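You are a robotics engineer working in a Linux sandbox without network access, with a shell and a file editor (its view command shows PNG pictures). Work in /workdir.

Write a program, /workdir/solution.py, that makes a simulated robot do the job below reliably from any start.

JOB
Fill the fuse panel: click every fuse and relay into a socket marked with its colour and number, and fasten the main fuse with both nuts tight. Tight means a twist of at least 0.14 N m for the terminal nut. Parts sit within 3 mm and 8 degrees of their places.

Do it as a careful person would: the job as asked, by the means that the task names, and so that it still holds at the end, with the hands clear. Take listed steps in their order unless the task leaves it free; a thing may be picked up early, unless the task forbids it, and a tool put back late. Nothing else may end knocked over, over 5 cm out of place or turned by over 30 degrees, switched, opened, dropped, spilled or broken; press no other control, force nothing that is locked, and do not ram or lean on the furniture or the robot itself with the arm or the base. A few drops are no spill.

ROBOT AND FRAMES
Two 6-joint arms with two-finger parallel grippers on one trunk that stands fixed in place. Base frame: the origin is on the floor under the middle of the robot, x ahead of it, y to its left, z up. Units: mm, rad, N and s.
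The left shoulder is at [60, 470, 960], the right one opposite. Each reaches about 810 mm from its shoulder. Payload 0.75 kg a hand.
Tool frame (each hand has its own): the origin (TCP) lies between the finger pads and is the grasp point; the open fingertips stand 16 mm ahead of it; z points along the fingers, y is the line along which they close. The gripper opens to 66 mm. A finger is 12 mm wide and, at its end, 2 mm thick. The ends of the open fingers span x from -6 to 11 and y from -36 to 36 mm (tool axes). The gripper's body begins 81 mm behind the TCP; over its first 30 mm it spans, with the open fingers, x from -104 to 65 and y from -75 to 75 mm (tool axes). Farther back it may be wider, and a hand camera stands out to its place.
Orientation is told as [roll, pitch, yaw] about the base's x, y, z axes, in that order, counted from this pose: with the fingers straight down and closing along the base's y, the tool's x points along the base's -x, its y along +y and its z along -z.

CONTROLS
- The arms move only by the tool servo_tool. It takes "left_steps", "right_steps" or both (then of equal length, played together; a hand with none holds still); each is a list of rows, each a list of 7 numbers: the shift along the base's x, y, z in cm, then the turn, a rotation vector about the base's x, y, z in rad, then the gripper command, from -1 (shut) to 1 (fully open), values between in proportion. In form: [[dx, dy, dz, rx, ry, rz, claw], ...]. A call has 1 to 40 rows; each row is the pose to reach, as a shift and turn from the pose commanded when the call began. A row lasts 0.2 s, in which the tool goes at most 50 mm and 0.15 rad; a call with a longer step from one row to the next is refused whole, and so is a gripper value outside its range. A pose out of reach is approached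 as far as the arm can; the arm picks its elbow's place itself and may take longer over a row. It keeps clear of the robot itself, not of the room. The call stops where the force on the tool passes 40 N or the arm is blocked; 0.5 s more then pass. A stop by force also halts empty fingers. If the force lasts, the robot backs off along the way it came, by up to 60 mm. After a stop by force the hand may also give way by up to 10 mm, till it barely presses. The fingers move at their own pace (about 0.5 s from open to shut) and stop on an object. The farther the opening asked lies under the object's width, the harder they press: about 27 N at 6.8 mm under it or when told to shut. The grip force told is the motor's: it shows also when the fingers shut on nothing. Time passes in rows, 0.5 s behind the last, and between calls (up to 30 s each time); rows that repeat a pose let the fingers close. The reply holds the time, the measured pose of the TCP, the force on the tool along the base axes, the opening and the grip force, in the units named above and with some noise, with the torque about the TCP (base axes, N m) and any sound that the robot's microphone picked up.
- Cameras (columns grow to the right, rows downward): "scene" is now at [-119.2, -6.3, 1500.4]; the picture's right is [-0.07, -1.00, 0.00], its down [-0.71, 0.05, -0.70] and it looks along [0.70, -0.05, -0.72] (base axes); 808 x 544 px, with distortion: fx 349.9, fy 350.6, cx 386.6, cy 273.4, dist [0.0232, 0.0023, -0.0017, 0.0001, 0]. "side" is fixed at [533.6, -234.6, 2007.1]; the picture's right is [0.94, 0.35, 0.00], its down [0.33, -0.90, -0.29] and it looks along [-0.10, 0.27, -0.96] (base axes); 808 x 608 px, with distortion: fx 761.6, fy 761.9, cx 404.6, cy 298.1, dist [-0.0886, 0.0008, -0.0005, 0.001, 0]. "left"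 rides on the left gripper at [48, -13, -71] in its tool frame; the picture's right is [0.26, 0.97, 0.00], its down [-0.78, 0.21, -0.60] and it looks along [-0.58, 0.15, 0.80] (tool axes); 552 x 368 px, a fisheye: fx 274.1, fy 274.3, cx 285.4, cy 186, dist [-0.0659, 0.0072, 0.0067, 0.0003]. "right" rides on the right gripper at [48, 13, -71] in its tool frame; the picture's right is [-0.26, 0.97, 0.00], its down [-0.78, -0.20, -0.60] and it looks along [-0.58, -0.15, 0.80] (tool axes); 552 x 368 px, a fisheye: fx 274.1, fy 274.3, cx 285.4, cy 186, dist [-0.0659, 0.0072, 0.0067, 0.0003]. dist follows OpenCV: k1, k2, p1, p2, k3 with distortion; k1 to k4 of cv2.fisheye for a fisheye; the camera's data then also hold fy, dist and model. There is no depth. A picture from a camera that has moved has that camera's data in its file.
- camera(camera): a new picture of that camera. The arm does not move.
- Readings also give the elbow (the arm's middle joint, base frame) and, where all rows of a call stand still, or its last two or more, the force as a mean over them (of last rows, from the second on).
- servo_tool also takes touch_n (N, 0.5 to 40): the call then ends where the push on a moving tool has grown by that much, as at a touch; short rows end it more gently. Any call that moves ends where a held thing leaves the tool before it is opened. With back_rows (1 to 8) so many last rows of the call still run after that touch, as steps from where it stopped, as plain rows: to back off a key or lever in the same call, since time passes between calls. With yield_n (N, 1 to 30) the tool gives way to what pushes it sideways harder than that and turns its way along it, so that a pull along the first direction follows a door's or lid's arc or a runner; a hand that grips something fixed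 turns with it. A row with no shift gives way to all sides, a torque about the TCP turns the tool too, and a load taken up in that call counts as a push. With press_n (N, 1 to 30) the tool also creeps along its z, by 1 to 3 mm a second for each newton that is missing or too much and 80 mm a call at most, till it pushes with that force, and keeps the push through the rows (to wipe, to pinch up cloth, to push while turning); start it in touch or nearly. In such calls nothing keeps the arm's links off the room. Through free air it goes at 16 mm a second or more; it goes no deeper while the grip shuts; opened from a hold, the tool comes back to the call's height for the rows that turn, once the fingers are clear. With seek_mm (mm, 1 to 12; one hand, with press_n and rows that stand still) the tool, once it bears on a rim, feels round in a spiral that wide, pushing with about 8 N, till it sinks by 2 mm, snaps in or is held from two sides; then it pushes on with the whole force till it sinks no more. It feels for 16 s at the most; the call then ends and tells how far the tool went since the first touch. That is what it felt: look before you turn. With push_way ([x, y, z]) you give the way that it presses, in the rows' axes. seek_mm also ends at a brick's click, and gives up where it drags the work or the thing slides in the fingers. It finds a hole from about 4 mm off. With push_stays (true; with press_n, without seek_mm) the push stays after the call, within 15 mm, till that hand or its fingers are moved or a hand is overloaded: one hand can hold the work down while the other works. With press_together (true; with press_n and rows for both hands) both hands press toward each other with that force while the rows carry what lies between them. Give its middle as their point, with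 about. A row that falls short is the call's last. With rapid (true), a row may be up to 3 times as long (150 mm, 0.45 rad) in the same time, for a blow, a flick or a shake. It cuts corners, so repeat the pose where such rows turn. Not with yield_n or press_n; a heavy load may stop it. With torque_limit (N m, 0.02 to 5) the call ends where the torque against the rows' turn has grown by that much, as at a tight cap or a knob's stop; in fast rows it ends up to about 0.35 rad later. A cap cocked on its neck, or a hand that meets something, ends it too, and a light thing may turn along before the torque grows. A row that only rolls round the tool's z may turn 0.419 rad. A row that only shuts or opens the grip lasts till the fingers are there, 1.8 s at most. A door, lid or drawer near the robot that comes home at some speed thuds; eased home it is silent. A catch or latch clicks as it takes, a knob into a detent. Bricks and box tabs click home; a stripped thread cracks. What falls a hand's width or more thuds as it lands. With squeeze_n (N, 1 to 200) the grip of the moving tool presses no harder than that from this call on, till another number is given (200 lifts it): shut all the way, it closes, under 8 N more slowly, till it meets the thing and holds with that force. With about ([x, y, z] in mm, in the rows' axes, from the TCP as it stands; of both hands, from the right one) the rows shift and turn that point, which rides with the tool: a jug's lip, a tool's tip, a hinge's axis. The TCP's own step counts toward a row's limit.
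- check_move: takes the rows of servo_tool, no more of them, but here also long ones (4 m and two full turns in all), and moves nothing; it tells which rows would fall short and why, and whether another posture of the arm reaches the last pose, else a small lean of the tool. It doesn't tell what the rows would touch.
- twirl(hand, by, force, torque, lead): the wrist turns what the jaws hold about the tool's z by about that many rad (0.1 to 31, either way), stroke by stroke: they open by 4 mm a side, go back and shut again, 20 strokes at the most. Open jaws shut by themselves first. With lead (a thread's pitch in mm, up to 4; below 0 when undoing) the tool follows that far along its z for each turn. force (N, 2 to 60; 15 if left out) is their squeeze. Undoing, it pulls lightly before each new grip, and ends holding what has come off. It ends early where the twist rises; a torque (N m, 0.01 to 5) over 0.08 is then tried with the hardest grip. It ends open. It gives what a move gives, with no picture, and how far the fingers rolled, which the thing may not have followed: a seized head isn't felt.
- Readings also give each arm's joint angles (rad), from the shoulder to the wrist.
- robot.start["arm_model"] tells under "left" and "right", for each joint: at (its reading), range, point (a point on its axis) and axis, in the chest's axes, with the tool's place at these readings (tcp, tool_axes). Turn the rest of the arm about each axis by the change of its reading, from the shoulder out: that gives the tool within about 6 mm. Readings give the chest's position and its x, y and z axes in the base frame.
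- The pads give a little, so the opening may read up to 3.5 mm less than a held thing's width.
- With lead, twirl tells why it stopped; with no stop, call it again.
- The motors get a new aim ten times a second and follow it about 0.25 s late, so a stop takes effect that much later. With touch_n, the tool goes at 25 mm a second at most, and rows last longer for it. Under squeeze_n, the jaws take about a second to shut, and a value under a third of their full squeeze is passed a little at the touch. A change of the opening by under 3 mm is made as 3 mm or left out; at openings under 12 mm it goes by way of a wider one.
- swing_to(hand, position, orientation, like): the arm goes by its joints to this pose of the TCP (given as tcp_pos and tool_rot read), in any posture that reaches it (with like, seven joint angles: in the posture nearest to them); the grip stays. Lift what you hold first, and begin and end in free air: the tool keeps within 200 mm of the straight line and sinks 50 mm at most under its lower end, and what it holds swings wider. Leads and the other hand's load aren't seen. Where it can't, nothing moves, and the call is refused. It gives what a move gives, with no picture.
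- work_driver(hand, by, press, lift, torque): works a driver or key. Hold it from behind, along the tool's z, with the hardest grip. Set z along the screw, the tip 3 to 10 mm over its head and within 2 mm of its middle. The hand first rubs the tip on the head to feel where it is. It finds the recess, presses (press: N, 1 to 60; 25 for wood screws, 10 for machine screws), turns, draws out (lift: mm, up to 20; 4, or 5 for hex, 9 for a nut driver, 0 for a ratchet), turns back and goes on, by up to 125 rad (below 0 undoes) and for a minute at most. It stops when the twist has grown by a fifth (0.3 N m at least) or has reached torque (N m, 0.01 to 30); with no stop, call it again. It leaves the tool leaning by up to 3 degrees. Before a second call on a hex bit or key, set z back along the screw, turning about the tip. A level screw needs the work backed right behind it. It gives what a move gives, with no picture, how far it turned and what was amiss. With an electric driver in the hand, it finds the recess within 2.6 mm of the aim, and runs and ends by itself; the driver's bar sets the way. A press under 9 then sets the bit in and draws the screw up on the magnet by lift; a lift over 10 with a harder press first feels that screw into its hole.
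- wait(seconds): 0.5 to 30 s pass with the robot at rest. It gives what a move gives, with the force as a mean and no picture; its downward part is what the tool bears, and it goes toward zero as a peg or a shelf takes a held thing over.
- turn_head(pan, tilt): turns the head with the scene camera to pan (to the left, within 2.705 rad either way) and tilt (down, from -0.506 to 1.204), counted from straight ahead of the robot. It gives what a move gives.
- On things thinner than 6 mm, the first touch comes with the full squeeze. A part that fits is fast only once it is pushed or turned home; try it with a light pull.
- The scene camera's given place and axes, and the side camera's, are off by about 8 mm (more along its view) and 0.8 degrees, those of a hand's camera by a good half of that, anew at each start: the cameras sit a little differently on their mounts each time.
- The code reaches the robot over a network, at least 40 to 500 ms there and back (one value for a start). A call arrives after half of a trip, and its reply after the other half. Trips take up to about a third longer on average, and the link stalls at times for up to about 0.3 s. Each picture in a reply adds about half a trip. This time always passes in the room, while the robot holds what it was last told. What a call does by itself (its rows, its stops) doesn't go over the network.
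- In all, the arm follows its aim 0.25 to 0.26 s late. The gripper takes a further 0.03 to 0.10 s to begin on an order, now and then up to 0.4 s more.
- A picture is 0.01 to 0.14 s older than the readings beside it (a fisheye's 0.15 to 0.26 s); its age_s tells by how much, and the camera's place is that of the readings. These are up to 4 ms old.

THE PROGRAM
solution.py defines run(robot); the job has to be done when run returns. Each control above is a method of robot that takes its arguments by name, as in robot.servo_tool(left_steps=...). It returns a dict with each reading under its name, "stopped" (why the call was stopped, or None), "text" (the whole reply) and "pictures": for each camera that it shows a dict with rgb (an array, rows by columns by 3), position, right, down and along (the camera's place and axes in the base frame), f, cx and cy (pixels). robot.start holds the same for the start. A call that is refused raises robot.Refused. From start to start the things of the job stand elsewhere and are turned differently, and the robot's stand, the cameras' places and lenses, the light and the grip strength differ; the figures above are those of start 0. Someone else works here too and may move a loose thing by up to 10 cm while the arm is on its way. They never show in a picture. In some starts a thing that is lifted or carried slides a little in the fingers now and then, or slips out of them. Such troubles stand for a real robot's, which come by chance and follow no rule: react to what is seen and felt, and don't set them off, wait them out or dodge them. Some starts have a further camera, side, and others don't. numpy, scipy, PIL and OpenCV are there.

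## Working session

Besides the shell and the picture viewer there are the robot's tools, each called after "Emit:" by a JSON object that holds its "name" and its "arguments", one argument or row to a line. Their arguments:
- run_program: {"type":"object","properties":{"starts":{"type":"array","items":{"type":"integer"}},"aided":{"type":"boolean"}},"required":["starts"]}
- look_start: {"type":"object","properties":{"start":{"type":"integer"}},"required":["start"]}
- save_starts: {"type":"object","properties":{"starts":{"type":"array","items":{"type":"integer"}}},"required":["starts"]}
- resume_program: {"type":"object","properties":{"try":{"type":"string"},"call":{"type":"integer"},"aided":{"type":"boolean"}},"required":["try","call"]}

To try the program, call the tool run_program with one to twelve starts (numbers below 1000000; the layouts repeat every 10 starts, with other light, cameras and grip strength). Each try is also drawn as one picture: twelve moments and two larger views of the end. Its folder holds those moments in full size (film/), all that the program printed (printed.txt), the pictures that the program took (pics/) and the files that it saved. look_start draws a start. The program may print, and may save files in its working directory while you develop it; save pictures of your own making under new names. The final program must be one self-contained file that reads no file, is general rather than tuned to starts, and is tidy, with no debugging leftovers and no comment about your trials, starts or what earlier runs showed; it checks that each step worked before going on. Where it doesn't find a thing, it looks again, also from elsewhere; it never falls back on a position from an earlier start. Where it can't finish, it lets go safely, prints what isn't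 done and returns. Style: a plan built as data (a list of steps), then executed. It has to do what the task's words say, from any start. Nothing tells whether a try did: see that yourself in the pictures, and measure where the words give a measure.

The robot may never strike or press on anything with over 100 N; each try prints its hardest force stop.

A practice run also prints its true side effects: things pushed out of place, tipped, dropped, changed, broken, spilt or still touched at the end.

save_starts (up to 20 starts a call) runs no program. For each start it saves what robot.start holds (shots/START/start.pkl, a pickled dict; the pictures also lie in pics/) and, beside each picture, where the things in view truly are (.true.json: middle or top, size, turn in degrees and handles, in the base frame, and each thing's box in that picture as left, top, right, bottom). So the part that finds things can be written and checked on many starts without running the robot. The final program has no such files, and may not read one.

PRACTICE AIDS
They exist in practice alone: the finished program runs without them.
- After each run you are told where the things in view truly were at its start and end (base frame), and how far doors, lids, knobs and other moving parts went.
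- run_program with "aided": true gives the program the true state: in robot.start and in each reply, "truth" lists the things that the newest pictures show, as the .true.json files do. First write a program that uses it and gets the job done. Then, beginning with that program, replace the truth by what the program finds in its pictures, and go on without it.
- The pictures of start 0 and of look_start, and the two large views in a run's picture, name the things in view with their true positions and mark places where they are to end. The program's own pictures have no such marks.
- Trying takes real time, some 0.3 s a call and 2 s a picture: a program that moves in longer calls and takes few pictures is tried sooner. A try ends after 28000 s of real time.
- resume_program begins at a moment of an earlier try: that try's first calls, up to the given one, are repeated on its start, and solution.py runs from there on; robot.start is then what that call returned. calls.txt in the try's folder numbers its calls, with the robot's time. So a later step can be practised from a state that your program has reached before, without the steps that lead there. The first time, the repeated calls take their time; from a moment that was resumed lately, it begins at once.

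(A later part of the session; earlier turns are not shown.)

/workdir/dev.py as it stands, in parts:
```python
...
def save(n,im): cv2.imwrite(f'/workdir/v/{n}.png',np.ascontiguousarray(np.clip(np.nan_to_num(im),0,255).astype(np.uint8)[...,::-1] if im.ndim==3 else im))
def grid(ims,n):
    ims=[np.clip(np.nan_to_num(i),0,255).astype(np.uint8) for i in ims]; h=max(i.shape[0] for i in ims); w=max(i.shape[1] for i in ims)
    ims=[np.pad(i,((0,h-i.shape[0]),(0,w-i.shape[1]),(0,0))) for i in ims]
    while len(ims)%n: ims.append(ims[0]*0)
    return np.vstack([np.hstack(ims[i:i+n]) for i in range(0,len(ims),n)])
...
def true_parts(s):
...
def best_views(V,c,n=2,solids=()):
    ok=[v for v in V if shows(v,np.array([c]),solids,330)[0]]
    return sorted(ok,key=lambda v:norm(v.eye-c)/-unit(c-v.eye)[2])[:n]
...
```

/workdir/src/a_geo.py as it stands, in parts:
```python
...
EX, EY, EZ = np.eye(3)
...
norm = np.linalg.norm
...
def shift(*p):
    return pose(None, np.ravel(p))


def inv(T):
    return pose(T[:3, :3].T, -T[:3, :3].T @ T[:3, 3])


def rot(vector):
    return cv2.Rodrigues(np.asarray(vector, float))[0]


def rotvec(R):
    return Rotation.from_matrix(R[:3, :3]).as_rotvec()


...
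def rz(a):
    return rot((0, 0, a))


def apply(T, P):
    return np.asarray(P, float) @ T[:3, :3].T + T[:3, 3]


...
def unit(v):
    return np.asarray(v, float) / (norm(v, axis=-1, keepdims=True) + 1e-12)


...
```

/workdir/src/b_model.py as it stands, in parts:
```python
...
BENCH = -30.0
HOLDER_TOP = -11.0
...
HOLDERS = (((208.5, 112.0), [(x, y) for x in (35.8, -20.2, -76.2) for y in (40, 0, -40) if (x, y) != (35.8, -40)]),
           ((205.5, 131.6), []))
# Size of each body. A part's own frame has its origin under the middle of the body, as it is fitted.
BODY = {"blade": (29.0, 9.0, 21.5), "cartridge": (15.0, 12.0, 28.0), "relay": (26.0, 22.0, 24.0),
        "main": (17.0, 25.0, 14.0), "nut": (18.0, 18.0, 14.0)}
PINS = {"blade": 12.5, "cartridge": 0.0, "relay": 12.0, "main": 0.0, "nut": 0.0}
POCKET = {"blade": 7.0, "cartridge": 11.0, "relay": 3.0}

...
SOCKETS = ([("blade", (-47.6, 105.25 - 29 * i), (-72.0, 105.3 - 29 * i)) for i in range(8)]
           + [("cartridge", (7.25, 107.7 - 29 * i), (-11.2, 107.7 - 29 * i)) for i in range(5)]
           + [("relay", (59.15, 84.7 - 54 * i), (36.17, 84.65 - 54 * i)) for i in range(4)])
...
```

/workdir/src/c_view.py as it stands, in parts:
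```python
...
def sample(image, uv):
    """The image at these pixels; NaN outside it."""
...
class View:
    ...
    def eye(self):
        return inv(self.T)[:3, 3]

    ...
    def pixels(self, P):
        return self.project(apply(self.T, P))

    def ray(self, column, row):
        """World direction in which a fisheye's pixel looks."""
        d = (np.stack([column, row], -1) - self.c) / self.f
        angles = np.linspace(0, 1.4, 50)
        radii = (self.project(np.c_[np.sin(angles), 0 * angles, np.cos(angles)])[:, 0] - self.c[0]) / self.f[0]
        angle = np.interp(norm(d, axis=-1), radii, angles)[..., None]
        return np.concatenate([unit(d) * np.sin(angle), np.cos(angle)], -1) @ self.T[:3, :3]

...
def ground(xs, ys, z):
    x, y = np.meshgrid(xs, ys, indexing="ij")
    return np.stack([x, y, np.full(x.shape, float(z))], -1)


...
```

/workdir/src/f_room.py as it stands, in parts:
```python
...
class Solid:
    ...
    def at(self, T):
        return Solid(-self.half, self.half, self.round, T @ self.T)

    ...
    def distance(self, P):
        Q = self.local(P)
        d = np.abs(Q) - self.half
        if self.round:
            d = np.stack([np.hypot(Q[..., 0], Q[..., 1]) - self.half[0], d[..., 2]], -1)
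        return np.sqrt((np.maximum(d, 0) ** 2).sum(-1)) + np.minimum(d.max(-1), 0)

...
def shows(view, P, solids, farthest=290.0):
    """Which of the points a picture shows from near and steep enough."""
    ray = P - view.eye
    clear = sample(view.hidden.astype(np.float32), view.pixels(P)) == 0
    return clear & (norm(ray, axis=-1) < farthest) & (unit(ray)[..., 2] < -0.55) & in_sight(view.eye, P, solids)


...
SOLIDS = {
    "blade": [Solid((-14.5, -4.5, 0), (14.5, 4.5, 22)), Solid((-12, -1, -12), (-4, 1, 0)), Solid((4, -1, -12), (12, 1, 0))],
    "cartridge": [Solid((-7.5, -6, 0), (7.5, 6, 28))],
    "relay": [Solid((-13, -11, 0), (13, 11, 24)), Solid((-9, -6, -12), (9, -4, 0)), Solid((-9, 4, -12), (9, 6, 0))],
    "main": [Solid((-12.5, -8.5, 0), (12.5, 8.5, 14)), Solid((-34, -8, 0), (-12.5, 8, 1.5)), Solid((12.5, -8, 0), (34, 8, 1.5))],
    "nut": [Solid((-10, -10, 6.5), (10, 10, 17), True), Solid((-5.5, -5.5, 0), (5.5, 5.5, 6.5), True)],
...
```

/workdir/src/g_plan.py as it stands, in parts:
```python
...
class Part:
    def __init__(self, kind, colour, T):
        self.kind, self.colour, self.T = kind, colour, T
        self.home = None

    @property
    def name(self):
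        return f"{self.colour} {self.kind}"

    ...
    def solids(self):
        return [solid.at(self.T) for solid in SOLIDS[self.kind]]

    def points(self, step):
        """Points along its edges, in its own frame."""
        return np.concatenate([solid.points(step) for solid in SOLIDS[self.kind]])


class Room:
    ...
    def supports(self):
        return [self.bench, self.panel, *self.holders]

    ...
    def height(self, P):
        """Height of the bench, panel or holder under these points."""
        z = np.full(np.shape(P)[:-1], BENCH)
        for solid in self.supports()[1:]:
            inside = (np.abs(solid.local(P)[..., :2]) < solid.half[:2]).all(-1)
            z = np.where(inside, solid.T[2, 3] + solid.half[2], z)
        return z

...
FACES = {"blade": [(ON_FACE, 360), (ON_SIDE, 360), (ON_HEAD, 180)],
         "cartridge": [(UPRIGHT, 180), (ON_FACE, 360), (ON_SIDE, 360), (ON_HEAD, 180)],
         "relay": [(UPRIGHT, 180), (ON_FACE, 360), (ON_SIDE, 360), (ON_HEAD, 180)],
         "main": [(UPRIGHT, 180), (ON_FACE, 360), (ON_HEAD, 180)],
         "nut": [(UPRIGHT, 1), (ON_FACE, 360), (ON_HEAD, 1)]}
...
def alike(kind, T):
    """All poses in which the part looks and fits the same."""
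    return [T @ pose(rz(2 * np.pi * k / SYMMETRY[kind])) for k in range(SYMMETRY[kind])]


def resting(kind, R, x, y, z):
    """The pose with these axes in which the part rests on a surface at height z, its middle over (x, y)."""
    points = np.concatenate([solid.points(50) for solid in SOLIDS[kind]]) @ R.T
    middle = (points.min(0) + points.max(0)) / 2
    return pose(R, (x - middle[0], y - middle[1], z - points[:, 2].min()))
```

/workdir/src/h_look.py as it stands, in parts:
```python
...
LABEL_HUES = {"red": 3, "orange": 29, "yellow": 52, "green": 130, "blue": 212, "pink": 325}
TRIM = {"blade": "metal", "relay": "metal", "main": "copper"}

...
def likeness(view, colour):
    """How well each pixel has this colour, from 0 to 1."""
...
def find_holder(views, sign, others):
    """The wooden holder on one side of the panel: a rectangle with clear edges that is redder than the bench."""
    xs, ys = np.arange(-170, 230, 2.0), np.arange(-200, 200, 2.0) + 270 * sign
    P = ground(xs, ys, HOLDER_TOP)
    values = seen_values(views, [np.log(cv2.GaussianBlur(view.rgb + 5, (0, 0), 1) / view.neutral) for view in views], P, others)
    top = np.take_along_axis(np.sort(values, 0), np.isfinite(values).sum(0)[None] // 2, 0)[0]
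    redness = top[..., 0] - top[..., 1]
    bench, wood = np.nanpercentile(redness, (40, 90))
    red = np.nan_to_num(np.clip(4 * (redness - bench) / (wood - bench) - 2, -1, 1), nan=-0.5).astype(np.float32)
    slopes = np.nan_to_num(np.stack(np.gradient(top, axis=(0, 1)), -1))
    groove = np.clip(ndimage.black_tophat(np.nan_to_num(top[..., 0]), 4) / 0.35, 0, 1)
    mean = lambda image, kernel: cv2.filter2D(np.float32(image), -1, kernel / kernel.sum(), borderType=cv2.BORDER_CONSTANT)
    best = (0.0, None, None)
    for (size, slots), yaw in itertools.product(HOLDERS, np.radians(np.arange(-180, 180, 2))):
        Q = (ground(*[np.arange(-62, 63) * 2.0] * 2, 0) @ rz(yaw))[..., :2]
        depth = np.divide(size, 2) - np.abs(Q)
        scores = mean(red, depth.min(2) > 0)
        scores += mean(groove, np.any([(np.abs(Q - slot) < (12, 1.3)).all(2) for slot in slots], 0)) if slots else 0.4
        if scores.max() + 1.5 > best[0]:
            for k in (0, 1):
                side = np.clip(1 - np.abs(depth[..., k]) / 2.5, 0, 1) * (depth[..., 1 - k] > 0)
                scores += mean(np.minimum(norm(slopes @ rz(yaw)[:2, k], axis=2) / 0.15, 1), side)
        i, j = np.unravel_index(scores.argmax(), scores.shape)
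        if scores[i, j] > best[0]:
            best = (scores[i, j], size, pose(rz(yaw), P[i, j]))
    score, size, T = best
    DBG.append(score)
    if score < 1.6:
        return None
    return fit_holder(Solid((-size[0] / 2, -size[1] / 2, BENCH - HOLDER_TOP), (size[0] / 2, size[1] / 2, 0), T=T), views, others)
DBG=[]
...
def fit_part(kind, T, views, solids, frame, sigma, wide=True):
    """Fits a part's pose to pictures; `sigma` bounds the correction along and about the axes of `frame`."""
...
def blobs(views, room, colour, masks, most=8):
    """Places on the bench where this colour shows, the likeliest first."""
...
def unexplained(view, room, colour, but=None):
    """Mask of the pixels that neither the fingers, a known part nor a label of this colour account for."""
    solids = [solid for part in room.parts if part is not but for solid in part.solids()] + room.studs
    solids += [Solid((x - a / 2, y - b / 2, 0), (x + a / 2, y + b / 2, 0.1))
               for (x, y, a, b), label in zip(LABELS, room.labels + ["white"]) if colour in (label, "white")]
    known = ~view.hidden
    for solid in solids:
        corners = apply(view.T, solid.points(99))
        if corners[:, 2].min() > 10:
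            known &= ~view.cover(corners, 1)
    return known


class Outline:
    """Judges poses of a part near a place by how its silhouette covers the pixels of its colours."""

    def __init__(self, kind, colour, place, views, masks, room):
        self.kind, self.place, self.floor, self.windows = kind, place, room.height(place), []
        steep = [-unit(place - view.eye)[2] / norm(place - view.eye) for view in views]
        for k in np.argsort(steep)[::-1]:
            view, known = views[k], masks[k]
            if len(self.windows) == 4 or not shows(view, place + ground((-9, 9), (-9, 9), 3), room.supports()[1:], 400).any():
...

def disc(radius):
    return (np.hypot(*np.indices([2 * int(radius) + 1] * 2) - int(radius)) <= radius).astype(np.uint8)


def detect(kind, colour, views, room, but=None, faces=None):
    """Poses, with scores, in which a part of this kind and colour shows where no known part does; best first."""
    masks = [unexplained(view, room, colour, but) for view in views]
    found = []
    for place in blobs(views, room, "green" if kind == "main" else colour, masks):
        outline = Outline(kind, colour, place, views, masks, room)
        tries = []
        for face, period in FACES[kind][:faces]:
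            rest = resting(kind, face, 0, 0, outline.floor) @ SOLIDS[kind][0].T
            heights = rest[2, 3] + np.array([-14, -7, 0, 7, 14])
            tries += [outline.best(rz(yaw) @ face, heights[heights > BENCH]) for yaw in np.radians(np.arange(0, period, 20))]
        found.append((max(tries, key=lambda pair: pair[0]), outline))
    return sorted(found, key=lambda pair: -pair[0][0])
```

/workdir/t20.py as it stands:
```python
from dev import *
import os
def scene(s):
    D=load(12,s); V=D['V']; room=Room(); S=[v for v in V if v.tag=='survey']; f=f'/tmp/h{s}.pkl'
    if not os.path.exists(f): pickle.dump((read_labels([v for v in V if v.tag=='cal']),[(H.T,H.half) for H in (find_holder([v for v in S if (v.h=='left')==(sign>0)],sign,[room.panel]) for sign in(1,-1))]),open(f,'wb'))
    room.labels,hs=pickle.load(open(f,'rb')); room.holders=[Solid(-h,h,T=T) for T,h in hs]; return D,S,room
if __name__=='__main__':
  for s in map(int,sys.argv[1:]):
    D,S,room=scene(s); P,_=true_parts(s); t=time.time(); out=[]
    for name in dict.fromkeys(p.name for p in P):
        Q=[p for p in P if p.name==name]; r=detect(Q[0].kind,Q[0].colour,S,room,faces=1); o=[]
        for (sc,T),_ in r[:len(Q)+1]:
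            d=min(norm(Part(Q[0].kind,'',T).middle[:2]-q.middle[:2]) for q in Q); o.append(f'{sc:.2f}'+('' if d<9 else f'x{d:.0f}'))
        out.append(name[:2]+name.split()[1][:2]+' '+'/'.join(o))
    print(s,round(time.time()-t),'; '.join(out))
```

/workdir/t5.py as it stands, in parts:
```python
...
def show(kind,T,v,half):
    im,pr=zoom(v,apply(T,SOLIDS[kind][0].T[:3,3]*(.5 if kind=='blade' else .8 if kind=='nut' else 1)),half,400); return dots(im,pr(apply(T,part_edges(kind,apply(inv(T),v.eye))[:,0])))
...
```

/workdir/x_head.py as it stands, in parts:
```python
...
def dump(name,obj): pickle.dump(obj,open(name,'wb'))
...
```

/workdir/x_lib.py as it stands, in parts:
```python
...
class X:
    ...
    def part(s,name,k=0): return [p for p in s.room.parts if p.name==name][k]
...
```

View /workdir/v/a.png

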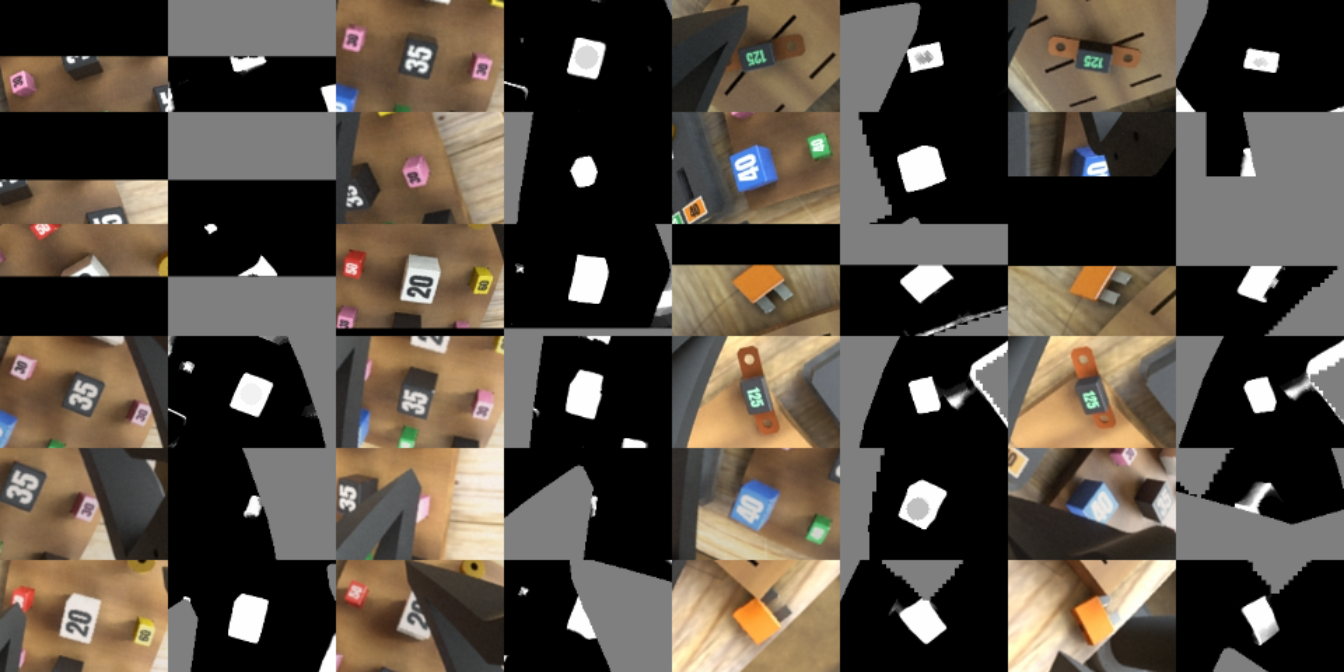

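```bash
cd /workdir; python - <<'E'
c=open('src/h_look.py').read()
c=c.replace("    DBG.append(score)\n","").replace("DBG=[]\n","\n")
c=c.replace("for (size, slots), yaw in itertools.product(HOLDERS, np.radians(np.arange(-180, 180, 2))):\n","for size, slots, yaw in [(*holder, yaw) for holder in HOLDERS for yaw in np.radians(range(0, 360 if holder[1] else 180, 2))]:\n")
i=c.index('class Outline')
c=c[:i]+'''def disc(radius):
    return (np.hypot(*np.indices([2 * radius + 1] * 2) - radius) <= radius).astype(np.uint8)


def blurred(image, kernel):
    return cv2.filter2D(np.float32(image), -1, kernel, borderType=cv2.BORDER_CONSTANT)


class Outline:
    """Judges poses of a part near a place by how its silhouette covers the pixels that have its colours."""

    def __init__(self, kind, colour, place, views, masks, room):
        self.kind, self.place, self.floor, self.windows = kind, place, float(room.height(place)), []
        around = place + ground(*[np.linspace(-16, 16, 5)] * 2, 3)
        merits = [shows(view, around, room.supports()[1:], 400).mean() * -unit(place - view.eye)[2] / norm(place - view.eye)
                  for view in views]
        self.views = [views[k] for k in np.argsort(merits)[::-1][:4] if merits[k] > 0.25 * max(merits)]
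        for view in self.views:
            zoom = norm(place - view.eye) / view.f[0]
            warp = np.c_[np.eye(2) * zoom, 60 - zoom * view.pixels(place)]
            known, body, ink, trim = (cv2.warpAffine(np.float32(image), warp, (120, 120)) for image in (
                masks[views.index(view)], likeness(view, colour), likeness(view, "ink"), likeness(view, TRIM.get(kind, colour))))
            rays = view.ray(*((np.indices((120, 120))[::-1].T - warp[:, 2]) / zoom).T)
            for solid in room.supports()[1:]:
                top = solid.T[2, 3] + solid.half[2]
                if top > self.floor + 1:
                    known *= solid.distance(view.eye + rays * (top - view.eye[2]) / np.minimum(rays[..., 2:], -0.01)) > 0.5
            printed = np.minimum(cv2.morphologyEx(body, cv2.MORPH_CLOSE, disc(9)), ink)
            body = cv2.morphologyEx(np.maximum(body, printed), cv2.MORPH_CLOSE, disc(2))
            self.windows.append((view, warp, (2 * body - 1) * known, (2 * trim - 1) * known, known[42:78, 42:78].mean()))

    def best(self, R, sunk=0.0):
        """The best score and pose with these axes, for a part that stands so deep in its support."""
        T = shift(0, 0, -sunk) @ resting(self.kind, R, *self.place[:2], self.floor)
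        middle = (T @ SOLIDS[self.kind][0].T)[:3, 3]
        middles = self.place * (1, 1, 0) + np.array([ground(*[np.arange(-21, 22, 1.5)] * 2, middle[2] + rise)
                                                     for rise in ((0,) if sunk else (0, -12, -6, 5, 10))])
        total = -0.1 * (middles[..., 2] != middle[2]) - (middles[..., 2] < BENCH + 3)
        for view, warp, body, trim, _ in self.windows:
            masks = np.zeros((3, 85, 85), np.uint8)
            for mask, solid in zip(masks, SOLIDS[self.kind]):
                P = np.maximum(apply(T, solid.points(99)), (-np.inf, -np.inf, self.floor))
                corners = (view.pixels(P) - view.pixels(middle)) * warp[0, 0] + 42
                cv2.fillConvexPoly(mask, cv2.convexHull((8 * corners).astype(np.int32)), 1, shift=3)
            inner = masks[0] if self.kind in TRIM else masks.max(0)
            ring, rest = cv2.dilate(inner, disc(4)) > inner, masks.max(0) > inner
            scores = blurred(body, 0.5 * inner / max(inner.sum(), 1) - 0.5 * ring / max(ring.sum(), 1))
            if not sunk and rest.any():
                scores += blurred(trim, 0.2 * rest / max(rest.sum(), 150))
            total += np.nan_to_num(sample(scores, view.pixels(middles) @ warp[:, :2].T + warp[:, 2]))
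        index = np.unravel_index(total.argmax(), total.shape)
        return total[index] / (0.3 + sum(window[4] for window in self.windows)), shift(middles[index] - middle) @ T, sunk

    def level(self, faces):
        """The best level pose for each way to rest, best first."""
        ways = [(face, period, 0) for face, period in FACES[self.kind][:faces]]
        if self.kind in SUNK and self.floor == HOLDER_TOP:
            ways.append((*FACES[self.kind][0], SUNK[self.kind]))
        found = []
        for face, period, sunk in ways:
            best = max((self.best(rz(yaw) @ face, sunk) for yaw in np.radians(range(0, period, 20))), key=first)
            found.append(self.climb(best, [0.12 * EZ, 0.05 * EZ]) if best[0] > 0.3 and period > 1 else best)
        return sorted(found, key=first, reverse=True)

    def climb(self, best, turns):
        for turn in turns:
            best = max([best] + [self.best(rot(s * turn) @ best[1][:3, :3], best[2]) for s in (-1, 1)], key=first)
        return best


def first(items):
    return items[0]


def measure(part, outline, room, ways):
    """Gives the part the pose that the edges bear out best: one of these level ones, or else one that leans."""
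    solids, fits = room.solids(part), []
    for score, T, sunk in ways:
        if score > ways[0][0] - 0.12:
            T = shift(0, 0, room.height(apply(T, SOLIDS[part.kind][0].T[:3, 3])) - sunk - apply(T, part.points(99))[:, 2].min()) @ T
            T, fit = fit_part(part.kind, T, outline.views, solids, shift((T @ SOLIDS[part.kind][0].T)[:3, 3]), LEVEL_DOUBT)
            fits.append((fit.support + 0.5 * score, T, fit, True))
    if not ways[0][2]:
        axes = ways[0][1][:3, :3]
        level = [axis for axis in axes.T if abs(axis[2]) < 0.5]
        score, T, _ = outline.climb(ways[0], [size * axis for size in (0.3, 0.15) for axis in level + [0.5 * EZ]])
        T, fit = fit_part(part.kind, T, outline.views, solids, shift((T @ SOLIDS[part.kind][0].T)[:3, 3]), LEANING_DOUBT)
        fits.append((fit.support + 0.5 * score - 0.12, T, fit, False))
    _, part.T, fit, part.level = max(fits, key=first)
    part.dbg = [(round(f[0], 2), f[2].good, f[2].seen) for f in fits]
    return fit


def detect(part, views, room, faces=None):
    """Looks for a part of this kind and colour where no other known part is; gives it its pose if it shows."""
    masks = [unexplained(view, room, part.colour, part) for view in views]
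    found = []
    for place in blobs(views, room, "green" if part.kind == "main" else part.colour, masks):
        outline = Outline(part.kind, part.colour, place, views, masks, room)
        if outline.views:
            ways = outline.level(faces)
            found.append((ways[0][0], outline, ways))
            if ways[0][0] > 0.7:
                break
    score, outline, ways = max(found, key=first, default=(0, None, None))
    part.scores = sorted((round(f[0], 2) for f in found), reverse=True)
    if score < 0.45:
        return False
    measure(part, outline, room, ways)
    return True


'''
c=c.replace('TRIM = {','LEVEL_DOUBT, LEANING_DOUBT = (2.5, 2.5, 0.8, 0.005, 0.005, 0.07), (2.5, 2.5, 3.0, 0.12, 0.12, 0.08)\nTRIM = {')
c=c.replace("mean = lambda image, kernel: cv2.filter2D(np.float32(image), -1, kernel / kernel.sum(), borderType=cv2.BORDER_CONSTANT)","mean = lambda image, kernel: blurred(image, kernel / kernel.sum())")
c=c.replace('''    solids = [solid for part in room.parts if part is not but for solid in part.solids()] + room.studs
''','''    solids = room.solids(but)[len(room.supports()):]
''')
open('src/h_look.py','w').write(c)
c=open('src/b_model.py').read()
c=c.replace('POCKET = {','SUNK = {"cartridge": 14.0, "relay": 12.0}        # how deep they stand in the tray\nPOCKET = {')
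open('src/b_model.py','w').write(c)
c=open('src/g_plan.py').read()
c=c.replace('''    def __init__(self, kind, colour, T):
        self.kind, self.colour, self.T = kind, colour, T
        self.home = None
''','''    def __init__(self, kind, colour, T=None):
        self.kind, self.colour, self.T = kind, colour, T
        self.level = True                   # it rests flat on its support
        self.H = None                       # its pose in the hand that holds it
        self.home = None
''').replace('''        return [solid.at(self.T) for solid in SOLIDS[self.kind]]''','''        return [] if self.T is None else [solid.at(self.T) for solid in SOLIDS[self.kind]]''')
open('src/g_plan.py','w').write(c)
E
cat > t22.py <<'E'
from t20 import *
from t5 import show
ims=[]
for s in map(int,sys.argv[1:]):
    D,S,room=scene(s); P,_=true_parts(s); t=time.time(); out=[]
    room.parts=[Part(k,c) for (k,_,_),c in zip(SOCKETS,room.labels)]+[Part('main','black'),Part('nut','brass'),Part('nut','brass')]
    room.parts.sort(key=lambda p:('blade','main','relay','cartridge','nut').index(p.kind))
    for p in room.parts:
        ok=detect(p,S,room,1); o=p.name[:3]+p.kind[0]+' '+'/'.join('%d'%(100*x) for x in p.scores[:2])
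        if ok:
            q=min((q for q in P if q.name==p.name),key=lambda q:norm(q.middle-p.middle)); d=norm((q.middle-p.middle)[:2]); a=min(norm(rotvec(inv(p.T)@T)) for T in alike(p.kind,q.T))
            if d>8 or a>.15 or not p.level: o+=f' [d{d:.0f} a{a:.2f} {"" if p.level else "lean"} {p.dbg}]'; ims+=[show(p.kind,p.T,v,30) for v in best_views(S,p.middle,2,[room.panel])]
        else: o+=' MISSING'
        if 1 or '[' in o or not ok or p.scores[0]<.6: out.append(o)
    print(s,round(time.time()-t),'; '.join(out))
    pickle.dump([p.__dict__ for p in room.parts],open(f'/workdir/v/parts{s}.pkl','wb'))
if ims: save('a'+sys.argv[1],grid([cv2.resize(i,(220,220),interpolation=cv2.INTER_AREA) for i in ims],6))
E
grep -n "def show" -A6 t5.py; (python t22.py 0 1 2 3 4 > /tmp/o1 & python t22.py 5 6 7 8 9 > /tmp/o2; wait); cat /tmp/o1 /tmp/o2
```

```text
13:def show(kind,T,v,half):
14-    im,pr=zoom(v,apply(T,SOLIDS[kind][0].T[:3,3]*(.5 if kind=='blade' else .8 if kind=='nut' else 1)),half,400); return dots(im,pr(apply(T,part_edges(kind,apply(inv(T),v.eye))[:,0])))
15-if __name__=='__main__':
16-  ims=[]
17-  D=load(6,0); relocate(D); a=D['arms']['left']; V=[v for v in D['V'] if v.h=='left']
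18-  for t in truth(0)[:5]:
19-    c=np.array(t['centre'])-(528,82,830); vs=near(V,c,4)
0 42 greb 91; yelb 77 [d13 a2.45  [(np.float64(1.26), 372, 425), (np.float64(1.14), 373, 425)]]; blub 80/53; orab 91; yelb 66/26 [d6 a1.08  [(np.float64(1.17), 403, 477), (np.float64(1.06), 406, 477)]]; redb 81; greb 78; orab 85; blam 41/6 MISSING; blar 26/22 MISSING; whir 65/33 [d1 a0.02 lean [(np.float64(0.86), 182, 341), (np.float64(1.09), 287, 323)]]; blur 71 [d1 a0.02 lean [(np.float64(0.88), 124, 237), (np.float64(1.09), 199, 232)]]; blar 26/22 MISSING; pinc 55/53 [d1 a0.06 lean [(np.float64(0.78), 140, 279), (np.float64(0.95), 154, 196)]]; yelc 55 [d3 a0.03 lean [(np.float64(0.74), 129, 278), (np.float64(0.95), 156, 203)]]; grec 54/22 [d2 a0.15 lean [(np.float64(0.8), 160, 300), (np.float64(0.84), 142, 208)]]; pinc 53 [d2 a0.05 lean [(np.float64(0.72), 137, 300), (np.float64(0.91), 156, 209)]]; redc 61/44 [d3 a0.10 lean [(np.float64(0.89), 109, 187), (np.float64(0.93), 104, 144)]]; bran 72; bran 71
1 34 greb 91; yelb 74; blub 87/49; orab 81 [d11 a2.69  [(np.float64(1.19), 330, 422), (np.float64(1.07), 335, 428)]]; yelb 71; redb 80/33; greb 89; orab 73; blam 44/41 MISSING; blar 45/31 MISSING; whir 57/27 [d2 a1.58 lean [(np.float64(0.66), 118, 325), (np.float64(0.68), 154, 304)]]; blur 74/68 [d0 a0.05 lean [(np.float64(0.78), 120, 293), (np.float64(0.95), 204, 293)]]; blar 41/31 MISSING; pinc 56/46 [d2 a0.04 lean [(np.float64(0.74), 130, 279), (np.float64(0.96), 154, 198)]]; yelc 54; grec 50/25; pinc 46 [d1 a0.09 lean [(np.float64(0.7), 141, 300), (np.float64(0.75), 129, 204)]]; redc 61/27 [d2 a0.07 lean [(np.float64(0.73), 119, 278), (np.float64(0.92), 126, 172)]]; bran 66/56; bran 56
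2 39 greb 83; yelb 80; blub 86/49; orab 81; yelb 55/26; redb 78 [d2 a0.22  [(np.float64(0.97), 289, 498), (np.float64(0.88), 290, 476)]]; greb 75; orab 91; blam 54/11; blar 34/19 MISSING; whir 68/34 [d2 a0.01 lean [(np.float64(0.88), 195, 357), (np.float64(1.11), 304, 341)]]; blur 71 [d1 a0.02 lean [(np.float64(0.77), 170, 410), (np.float64(1.11), 314, 364)]]; blar 34/19 MISSING; pinc 56/50 [d2 a0.02 lean [(np.float64(0.86), 133, 228), (np.float64(1.01), 137, 164)]]; yelc 52/9 [d2 a0.07 lean [(np.float64(0.76), 119, 238), (np.float64(0.88), 136, 186)]]; grec 52; pinc 50 [d4 a0.21 lean [(np.float64(0.73), 107, 225), (np.float64(0.81), 99, 156)]]; redc 56/26 [d2 a0.10 lean [(np.float64(0.75), 124, 264), (np.float64(0.92), 141, 196)]]; bran 60/55; bran 55
3 37 greb 83; yelb 89; blub 76/48 [d6 a0.64  [(np.float64(1.14), 309, 405), (np.float64(1.0), 292, 397)]]; orab 83; yelb 85; redb 90; greb 79/23; orab 85; blam 51/10; blar 28/24 MISSING; whir 73 [d5 a0.02 lean [(np.float64(0.81), 170, 381), (np.float64(1.03), 289, 369)]]; blur 73 [d6 a0.04 lean [(np.float64(0.76), 150, 378), (np.float64(1.09), 296, 352)]]; blar 28/24 MISSING; pinc 61/54 [d6 a0.03 lean [(np.float64(0.84), 150, 280), (np.float64(1.0), 152, 188)]]; yelc 55/2 [d5 a1.49 lean [(np.float64(0.61), 94, 278), (np.float64(0.7), 96, 188)]]; grec 52; pinc 54 [d7 a0.30 lean [(np.float64(0.7), 128, 300), (np.float64(0.79), 127, 204)]]; redc 62/44; bran 71 [d9 a0.04  [(np.float64(1.14), 213, 271), (np.float64(0.92), 191, 281)]]; bran 71 [d10 a0.06  [(np.float64(1.07), 194, 274), (np.float64(0.95), 188, 267)]]
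4 41 greb 87; yelb 64/63; blub 85/56; orab 55/43; yelb 63/15; redb 80; greb 89; orab 43/25 MISSING; blam 60/14; blar 61/41 [d2 a0.06 lean [(np.float64(0.83), 216, 410), (np.float64(0.94), 205, 280)]]; whir 67/25; blur 66/63; blar 41/23 MISSING; pinc 38/31 MISSING; yelc 28/26 MISSING; grec 57 [d2 a0.08 lean [(np.float64(0.88), 168, 286), (np.float64(0.9), 152, 216)]]; pinc 38/31 MISSING; redc 63/56; bran 68/53; bran 53/22
5 41 greb 86; yelb 77; blub 88; orab 73/60; yelb 54/18 [d6 a0.63  [(np.float64(1.07), 321, 404), (np.float64(0.95), 321, 404)]]; redb 92; greb 86 [d0 a0.37  [(np.float64(1.22), 305, 389), (np.float64(1.08), 295, 392)]]; orab 60/49 [d1 a3.12  [(np.float64(0.85), 169, 307), (np.float64(0.85), 221, 357)]]; blam 56/9 [d2 a0.33 lean [(np.float64(0.69), 228, 558), (np.float64(0.88), 392, 558)]]; blar 26/25 MISSING; whir 71/14 [d2 a0.04 lean [(np.float64(0.81), 173, 377), (np.float64(1.0), 279, 363)]]; blur 72 [d3 a0.02 lean [(np.float64(0.78), 188, 444), (np.float64(0.95), 273, 388)]]; blar 26/25 MISSING; pinc 54/50 [d1 a1.23  [(np.float64(0.67), 112, 282), (np.float64(0.58), 84, 197)]]; yelc 47 [d2 a0.15 lean [(np.float64(0.58), 85, 245), (np.float64(0.82), 113, 165)]]; grec 52 [d2 a0.12 lean [(np.float64(0.76), 141, 280), (np.float64(0.84), 131, 200)]]; pinc 50 [d3 a0.04 lean [(np.float64(0.61), 106, 295), (np.float64(0.78), 148, 238)]]; redc 62/44 [d2 a0.20 lean [(np.float64(0.77), 131, 284), (np.float64(0.88), 121, 183)]]; bran 56/55; bran 55
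6 40 greb 78/70; yelb 73; blub 81/45; orab 86; yelb 60/17 [d3 a0.58  [(np.float64(1.09), 363, 461), (np.float64(0.95), 312, 422)]]; redb 92; greb 70/22; orab 72; blam 67/11; blar 51/28 [d2 a0.06 lean [(np.float64(0.56), 143, 466), (np.float64(0.76), 225, 368)]]; whir 68/30; blur 56/54 [d2 a0.02 lean [(np.float64(0.63), 117, 338), (np.float64(0.86), 223, 320)]]; blar 28/23 MISSING; pinc 53/38 [d2 a0.06 lean [(np.float64(0.66), 105, 262), (np.float64(0.75), 133, 222)]]; yelc 44/28 MISSING; grec 54 [d2 a0.10 lean [(np.float64(0.76), 144, 293), (np.float64(0.93), 142, 181)]]; pinc 38 MISSING; redc 56/33 [d2 a0.09 lean [(np.float64(0.78), 142, 282), (np.float64(0.83), 132, 203)]]; bran 68/53; bran 53
7 45 greb 88; yelb 79; blub 72/60 [d3 a0.45  [(np.float64(1.13), 358, 468), (np.float64(1.02), 351, 452)]]; orab 73; yelb 71; redb 85; greb 82; orab 51/38 [d3 a0.57  [(np.float64(1.0), 260, 348), (np.float64(0.86), 256, 354)]]; blam 67/8 [d1 a0.34 lean [(np.float64(0.71), 198, 525), (np.float64(1.0), 525, 675)]]; blar 33/28 MISSING; whir 70/34 [d1 a0.02 lean [(np.float64(0.8), 163, 363), (np.float64(1.02), 279, 354)]]; blur 66/66 [d2 a0.02 lean [(np.float64(1.08), 296, 393), (np.float64(1.11), 334, 376)]]; blar 33/28 MISSING; pinc 52/39 [d3 a0.11 lean [(np.float64(0.96), 185, 264), (np.float64(1.07), 151, 164)]]; yelc 40/37 MISSING; grec 56 [d1 a0.05 lean [(np.float64(0.85), 149, 261), (np.float64(1.05), 163, 186)]]; pinc 39/38 MISSING; redc 61/30 [d2 a0.18 lean [(np.float64(0.79), 146, 300), (np.float64(0.92), 138, 189)]]; bran 71; bran 59/14
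8 41 greb 91; yelb 72; blub 82/42; orab 62/48; yelb 84 [d2 a3.14  [(np.float64(0.99), 276, 481), (np.float64(0.87), 277, 481)]]; redb 94; greb 89; orab 48/47; blam 48/43; blar 52/47 [d5 a1.44  [(np.float64(0.54), 103, 362), (np.float64(0.53), 133, 342)]]; whir 70/20 [d2 a0.01 lean [(np.float64(0.81), 115, 253), (np.float64(0.91), 172, 253)]]; blur 79/63 [d2 a0.03 lean [(np.float64(0.77), 154, 406), (np.float64(1.04), 285, 374)]]; blar 47/30 [d2 a0.02 lean [(np.float64(0.53), 112, 377), (np.float64(0.92), 255, 323)]]; pinc 40/28 MISSING; yelc 21/2 MISSING; grec 54 [d2 a0.08 lean [(np.float64(0.73), 128, 280), (np.float64(0.94), 158, 204)]]; pinc 40/28 MISSING; redc 59/35 [d3 a0.06 lean [(np.float64(0.76), 122, 262), (np.float64(0.77), 149, 253)]]; bran 71; bran 54
9 35 greb 88; yelb 84; blub 86/55; orab 78; yelb 73; redb 77; greb 88/28; orab 80 [d12 a2.87  [(np.float64(1.19), 328, 417), (np.float64(1.07), 330, 417)]]; blam 65/3; blar 52/46 [d2 a0.05 lean [(np.float64(0.64), 139, 362), (np.float64(0.89), 245, 329)]]; whir 71 [d2 a0.02 lean [(np.float64(0.86), 142, 283), (np.float64(1.03), 224, 281)]]; blur 71/69 [d2 a0.05 lean [(np.float64(0.74), 159, 409), (np.float64(1.01), 288, 371)]]; blar 46/26 [d2 a0.04 lean [(np.float64(0.5), 111, 411), (np.float64(0.85), 273, 373)]]; pinc 53/51 [d3 a0.14 lean [(np.float64(0.79), 146, 280), (np.float64(0.96), 152, 194)]]; yelc 56 [d6 a0.40 lean [(np.float64(0.75), 118, 253), (np.float64(0.86), 117, 176)]]; grec 55/55 [d3 a0.11 lean [(np.float64(0.77), 130, 263), (np.float64(0.98), 150, 188)]]; pinc 51 [d1 a0.15 lean [(np.float64(0.77), 153, 300), (np.float64(0.84), 138, 198)]]; redc 66/43 [d2 a0.05 lean [(np.float64(0.93), 142, 238), (np.float64(0.94), 174, 238)]]; bran 70/65; bran 65
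```

```bash
cd /workdir && ls && wc -l src/*.py
```

```text
cal.pkl
cal.py
cam.py
col.pkl
dev.py
e10.py
e11.py
e12.py
e2.py
e3.py
e5.py
e6.py
e8.py
e9.py
exp_head.py
fake.py
fing.pkl
fing.py
fit.py
fr.py
fr2.py
geo.py
kin.py
mk.sh
mos.py
mos2.py
mos3.py
pan.pkl
pan.py
pan2.py
pics
runs
sh.py
shots
sight.pkl
solution.py
src
start0
t1.py
t10.py
t11.py
t12.py
t13.py
t14.py
t15.py
t16.py
t17.py
t18.py
t19.py
t2.py
t20.py
t21.py
t22.py
t3.py
t4.py
t5.py
t6.py
t7.py
t8.py
t9.py
v
x_head.py
x_lib.py
  113 src/a_geo.py
   89 src/b_model.py
  183 src/c_view.py
  253 src/d_arm.py
   72 src/e_panel.py
  116 src/f_room.py
  148 src/g_plan.py
  270 src/h_look.py
   52 src/i_move.py
  113 src/k_job.py
 1409 total
```

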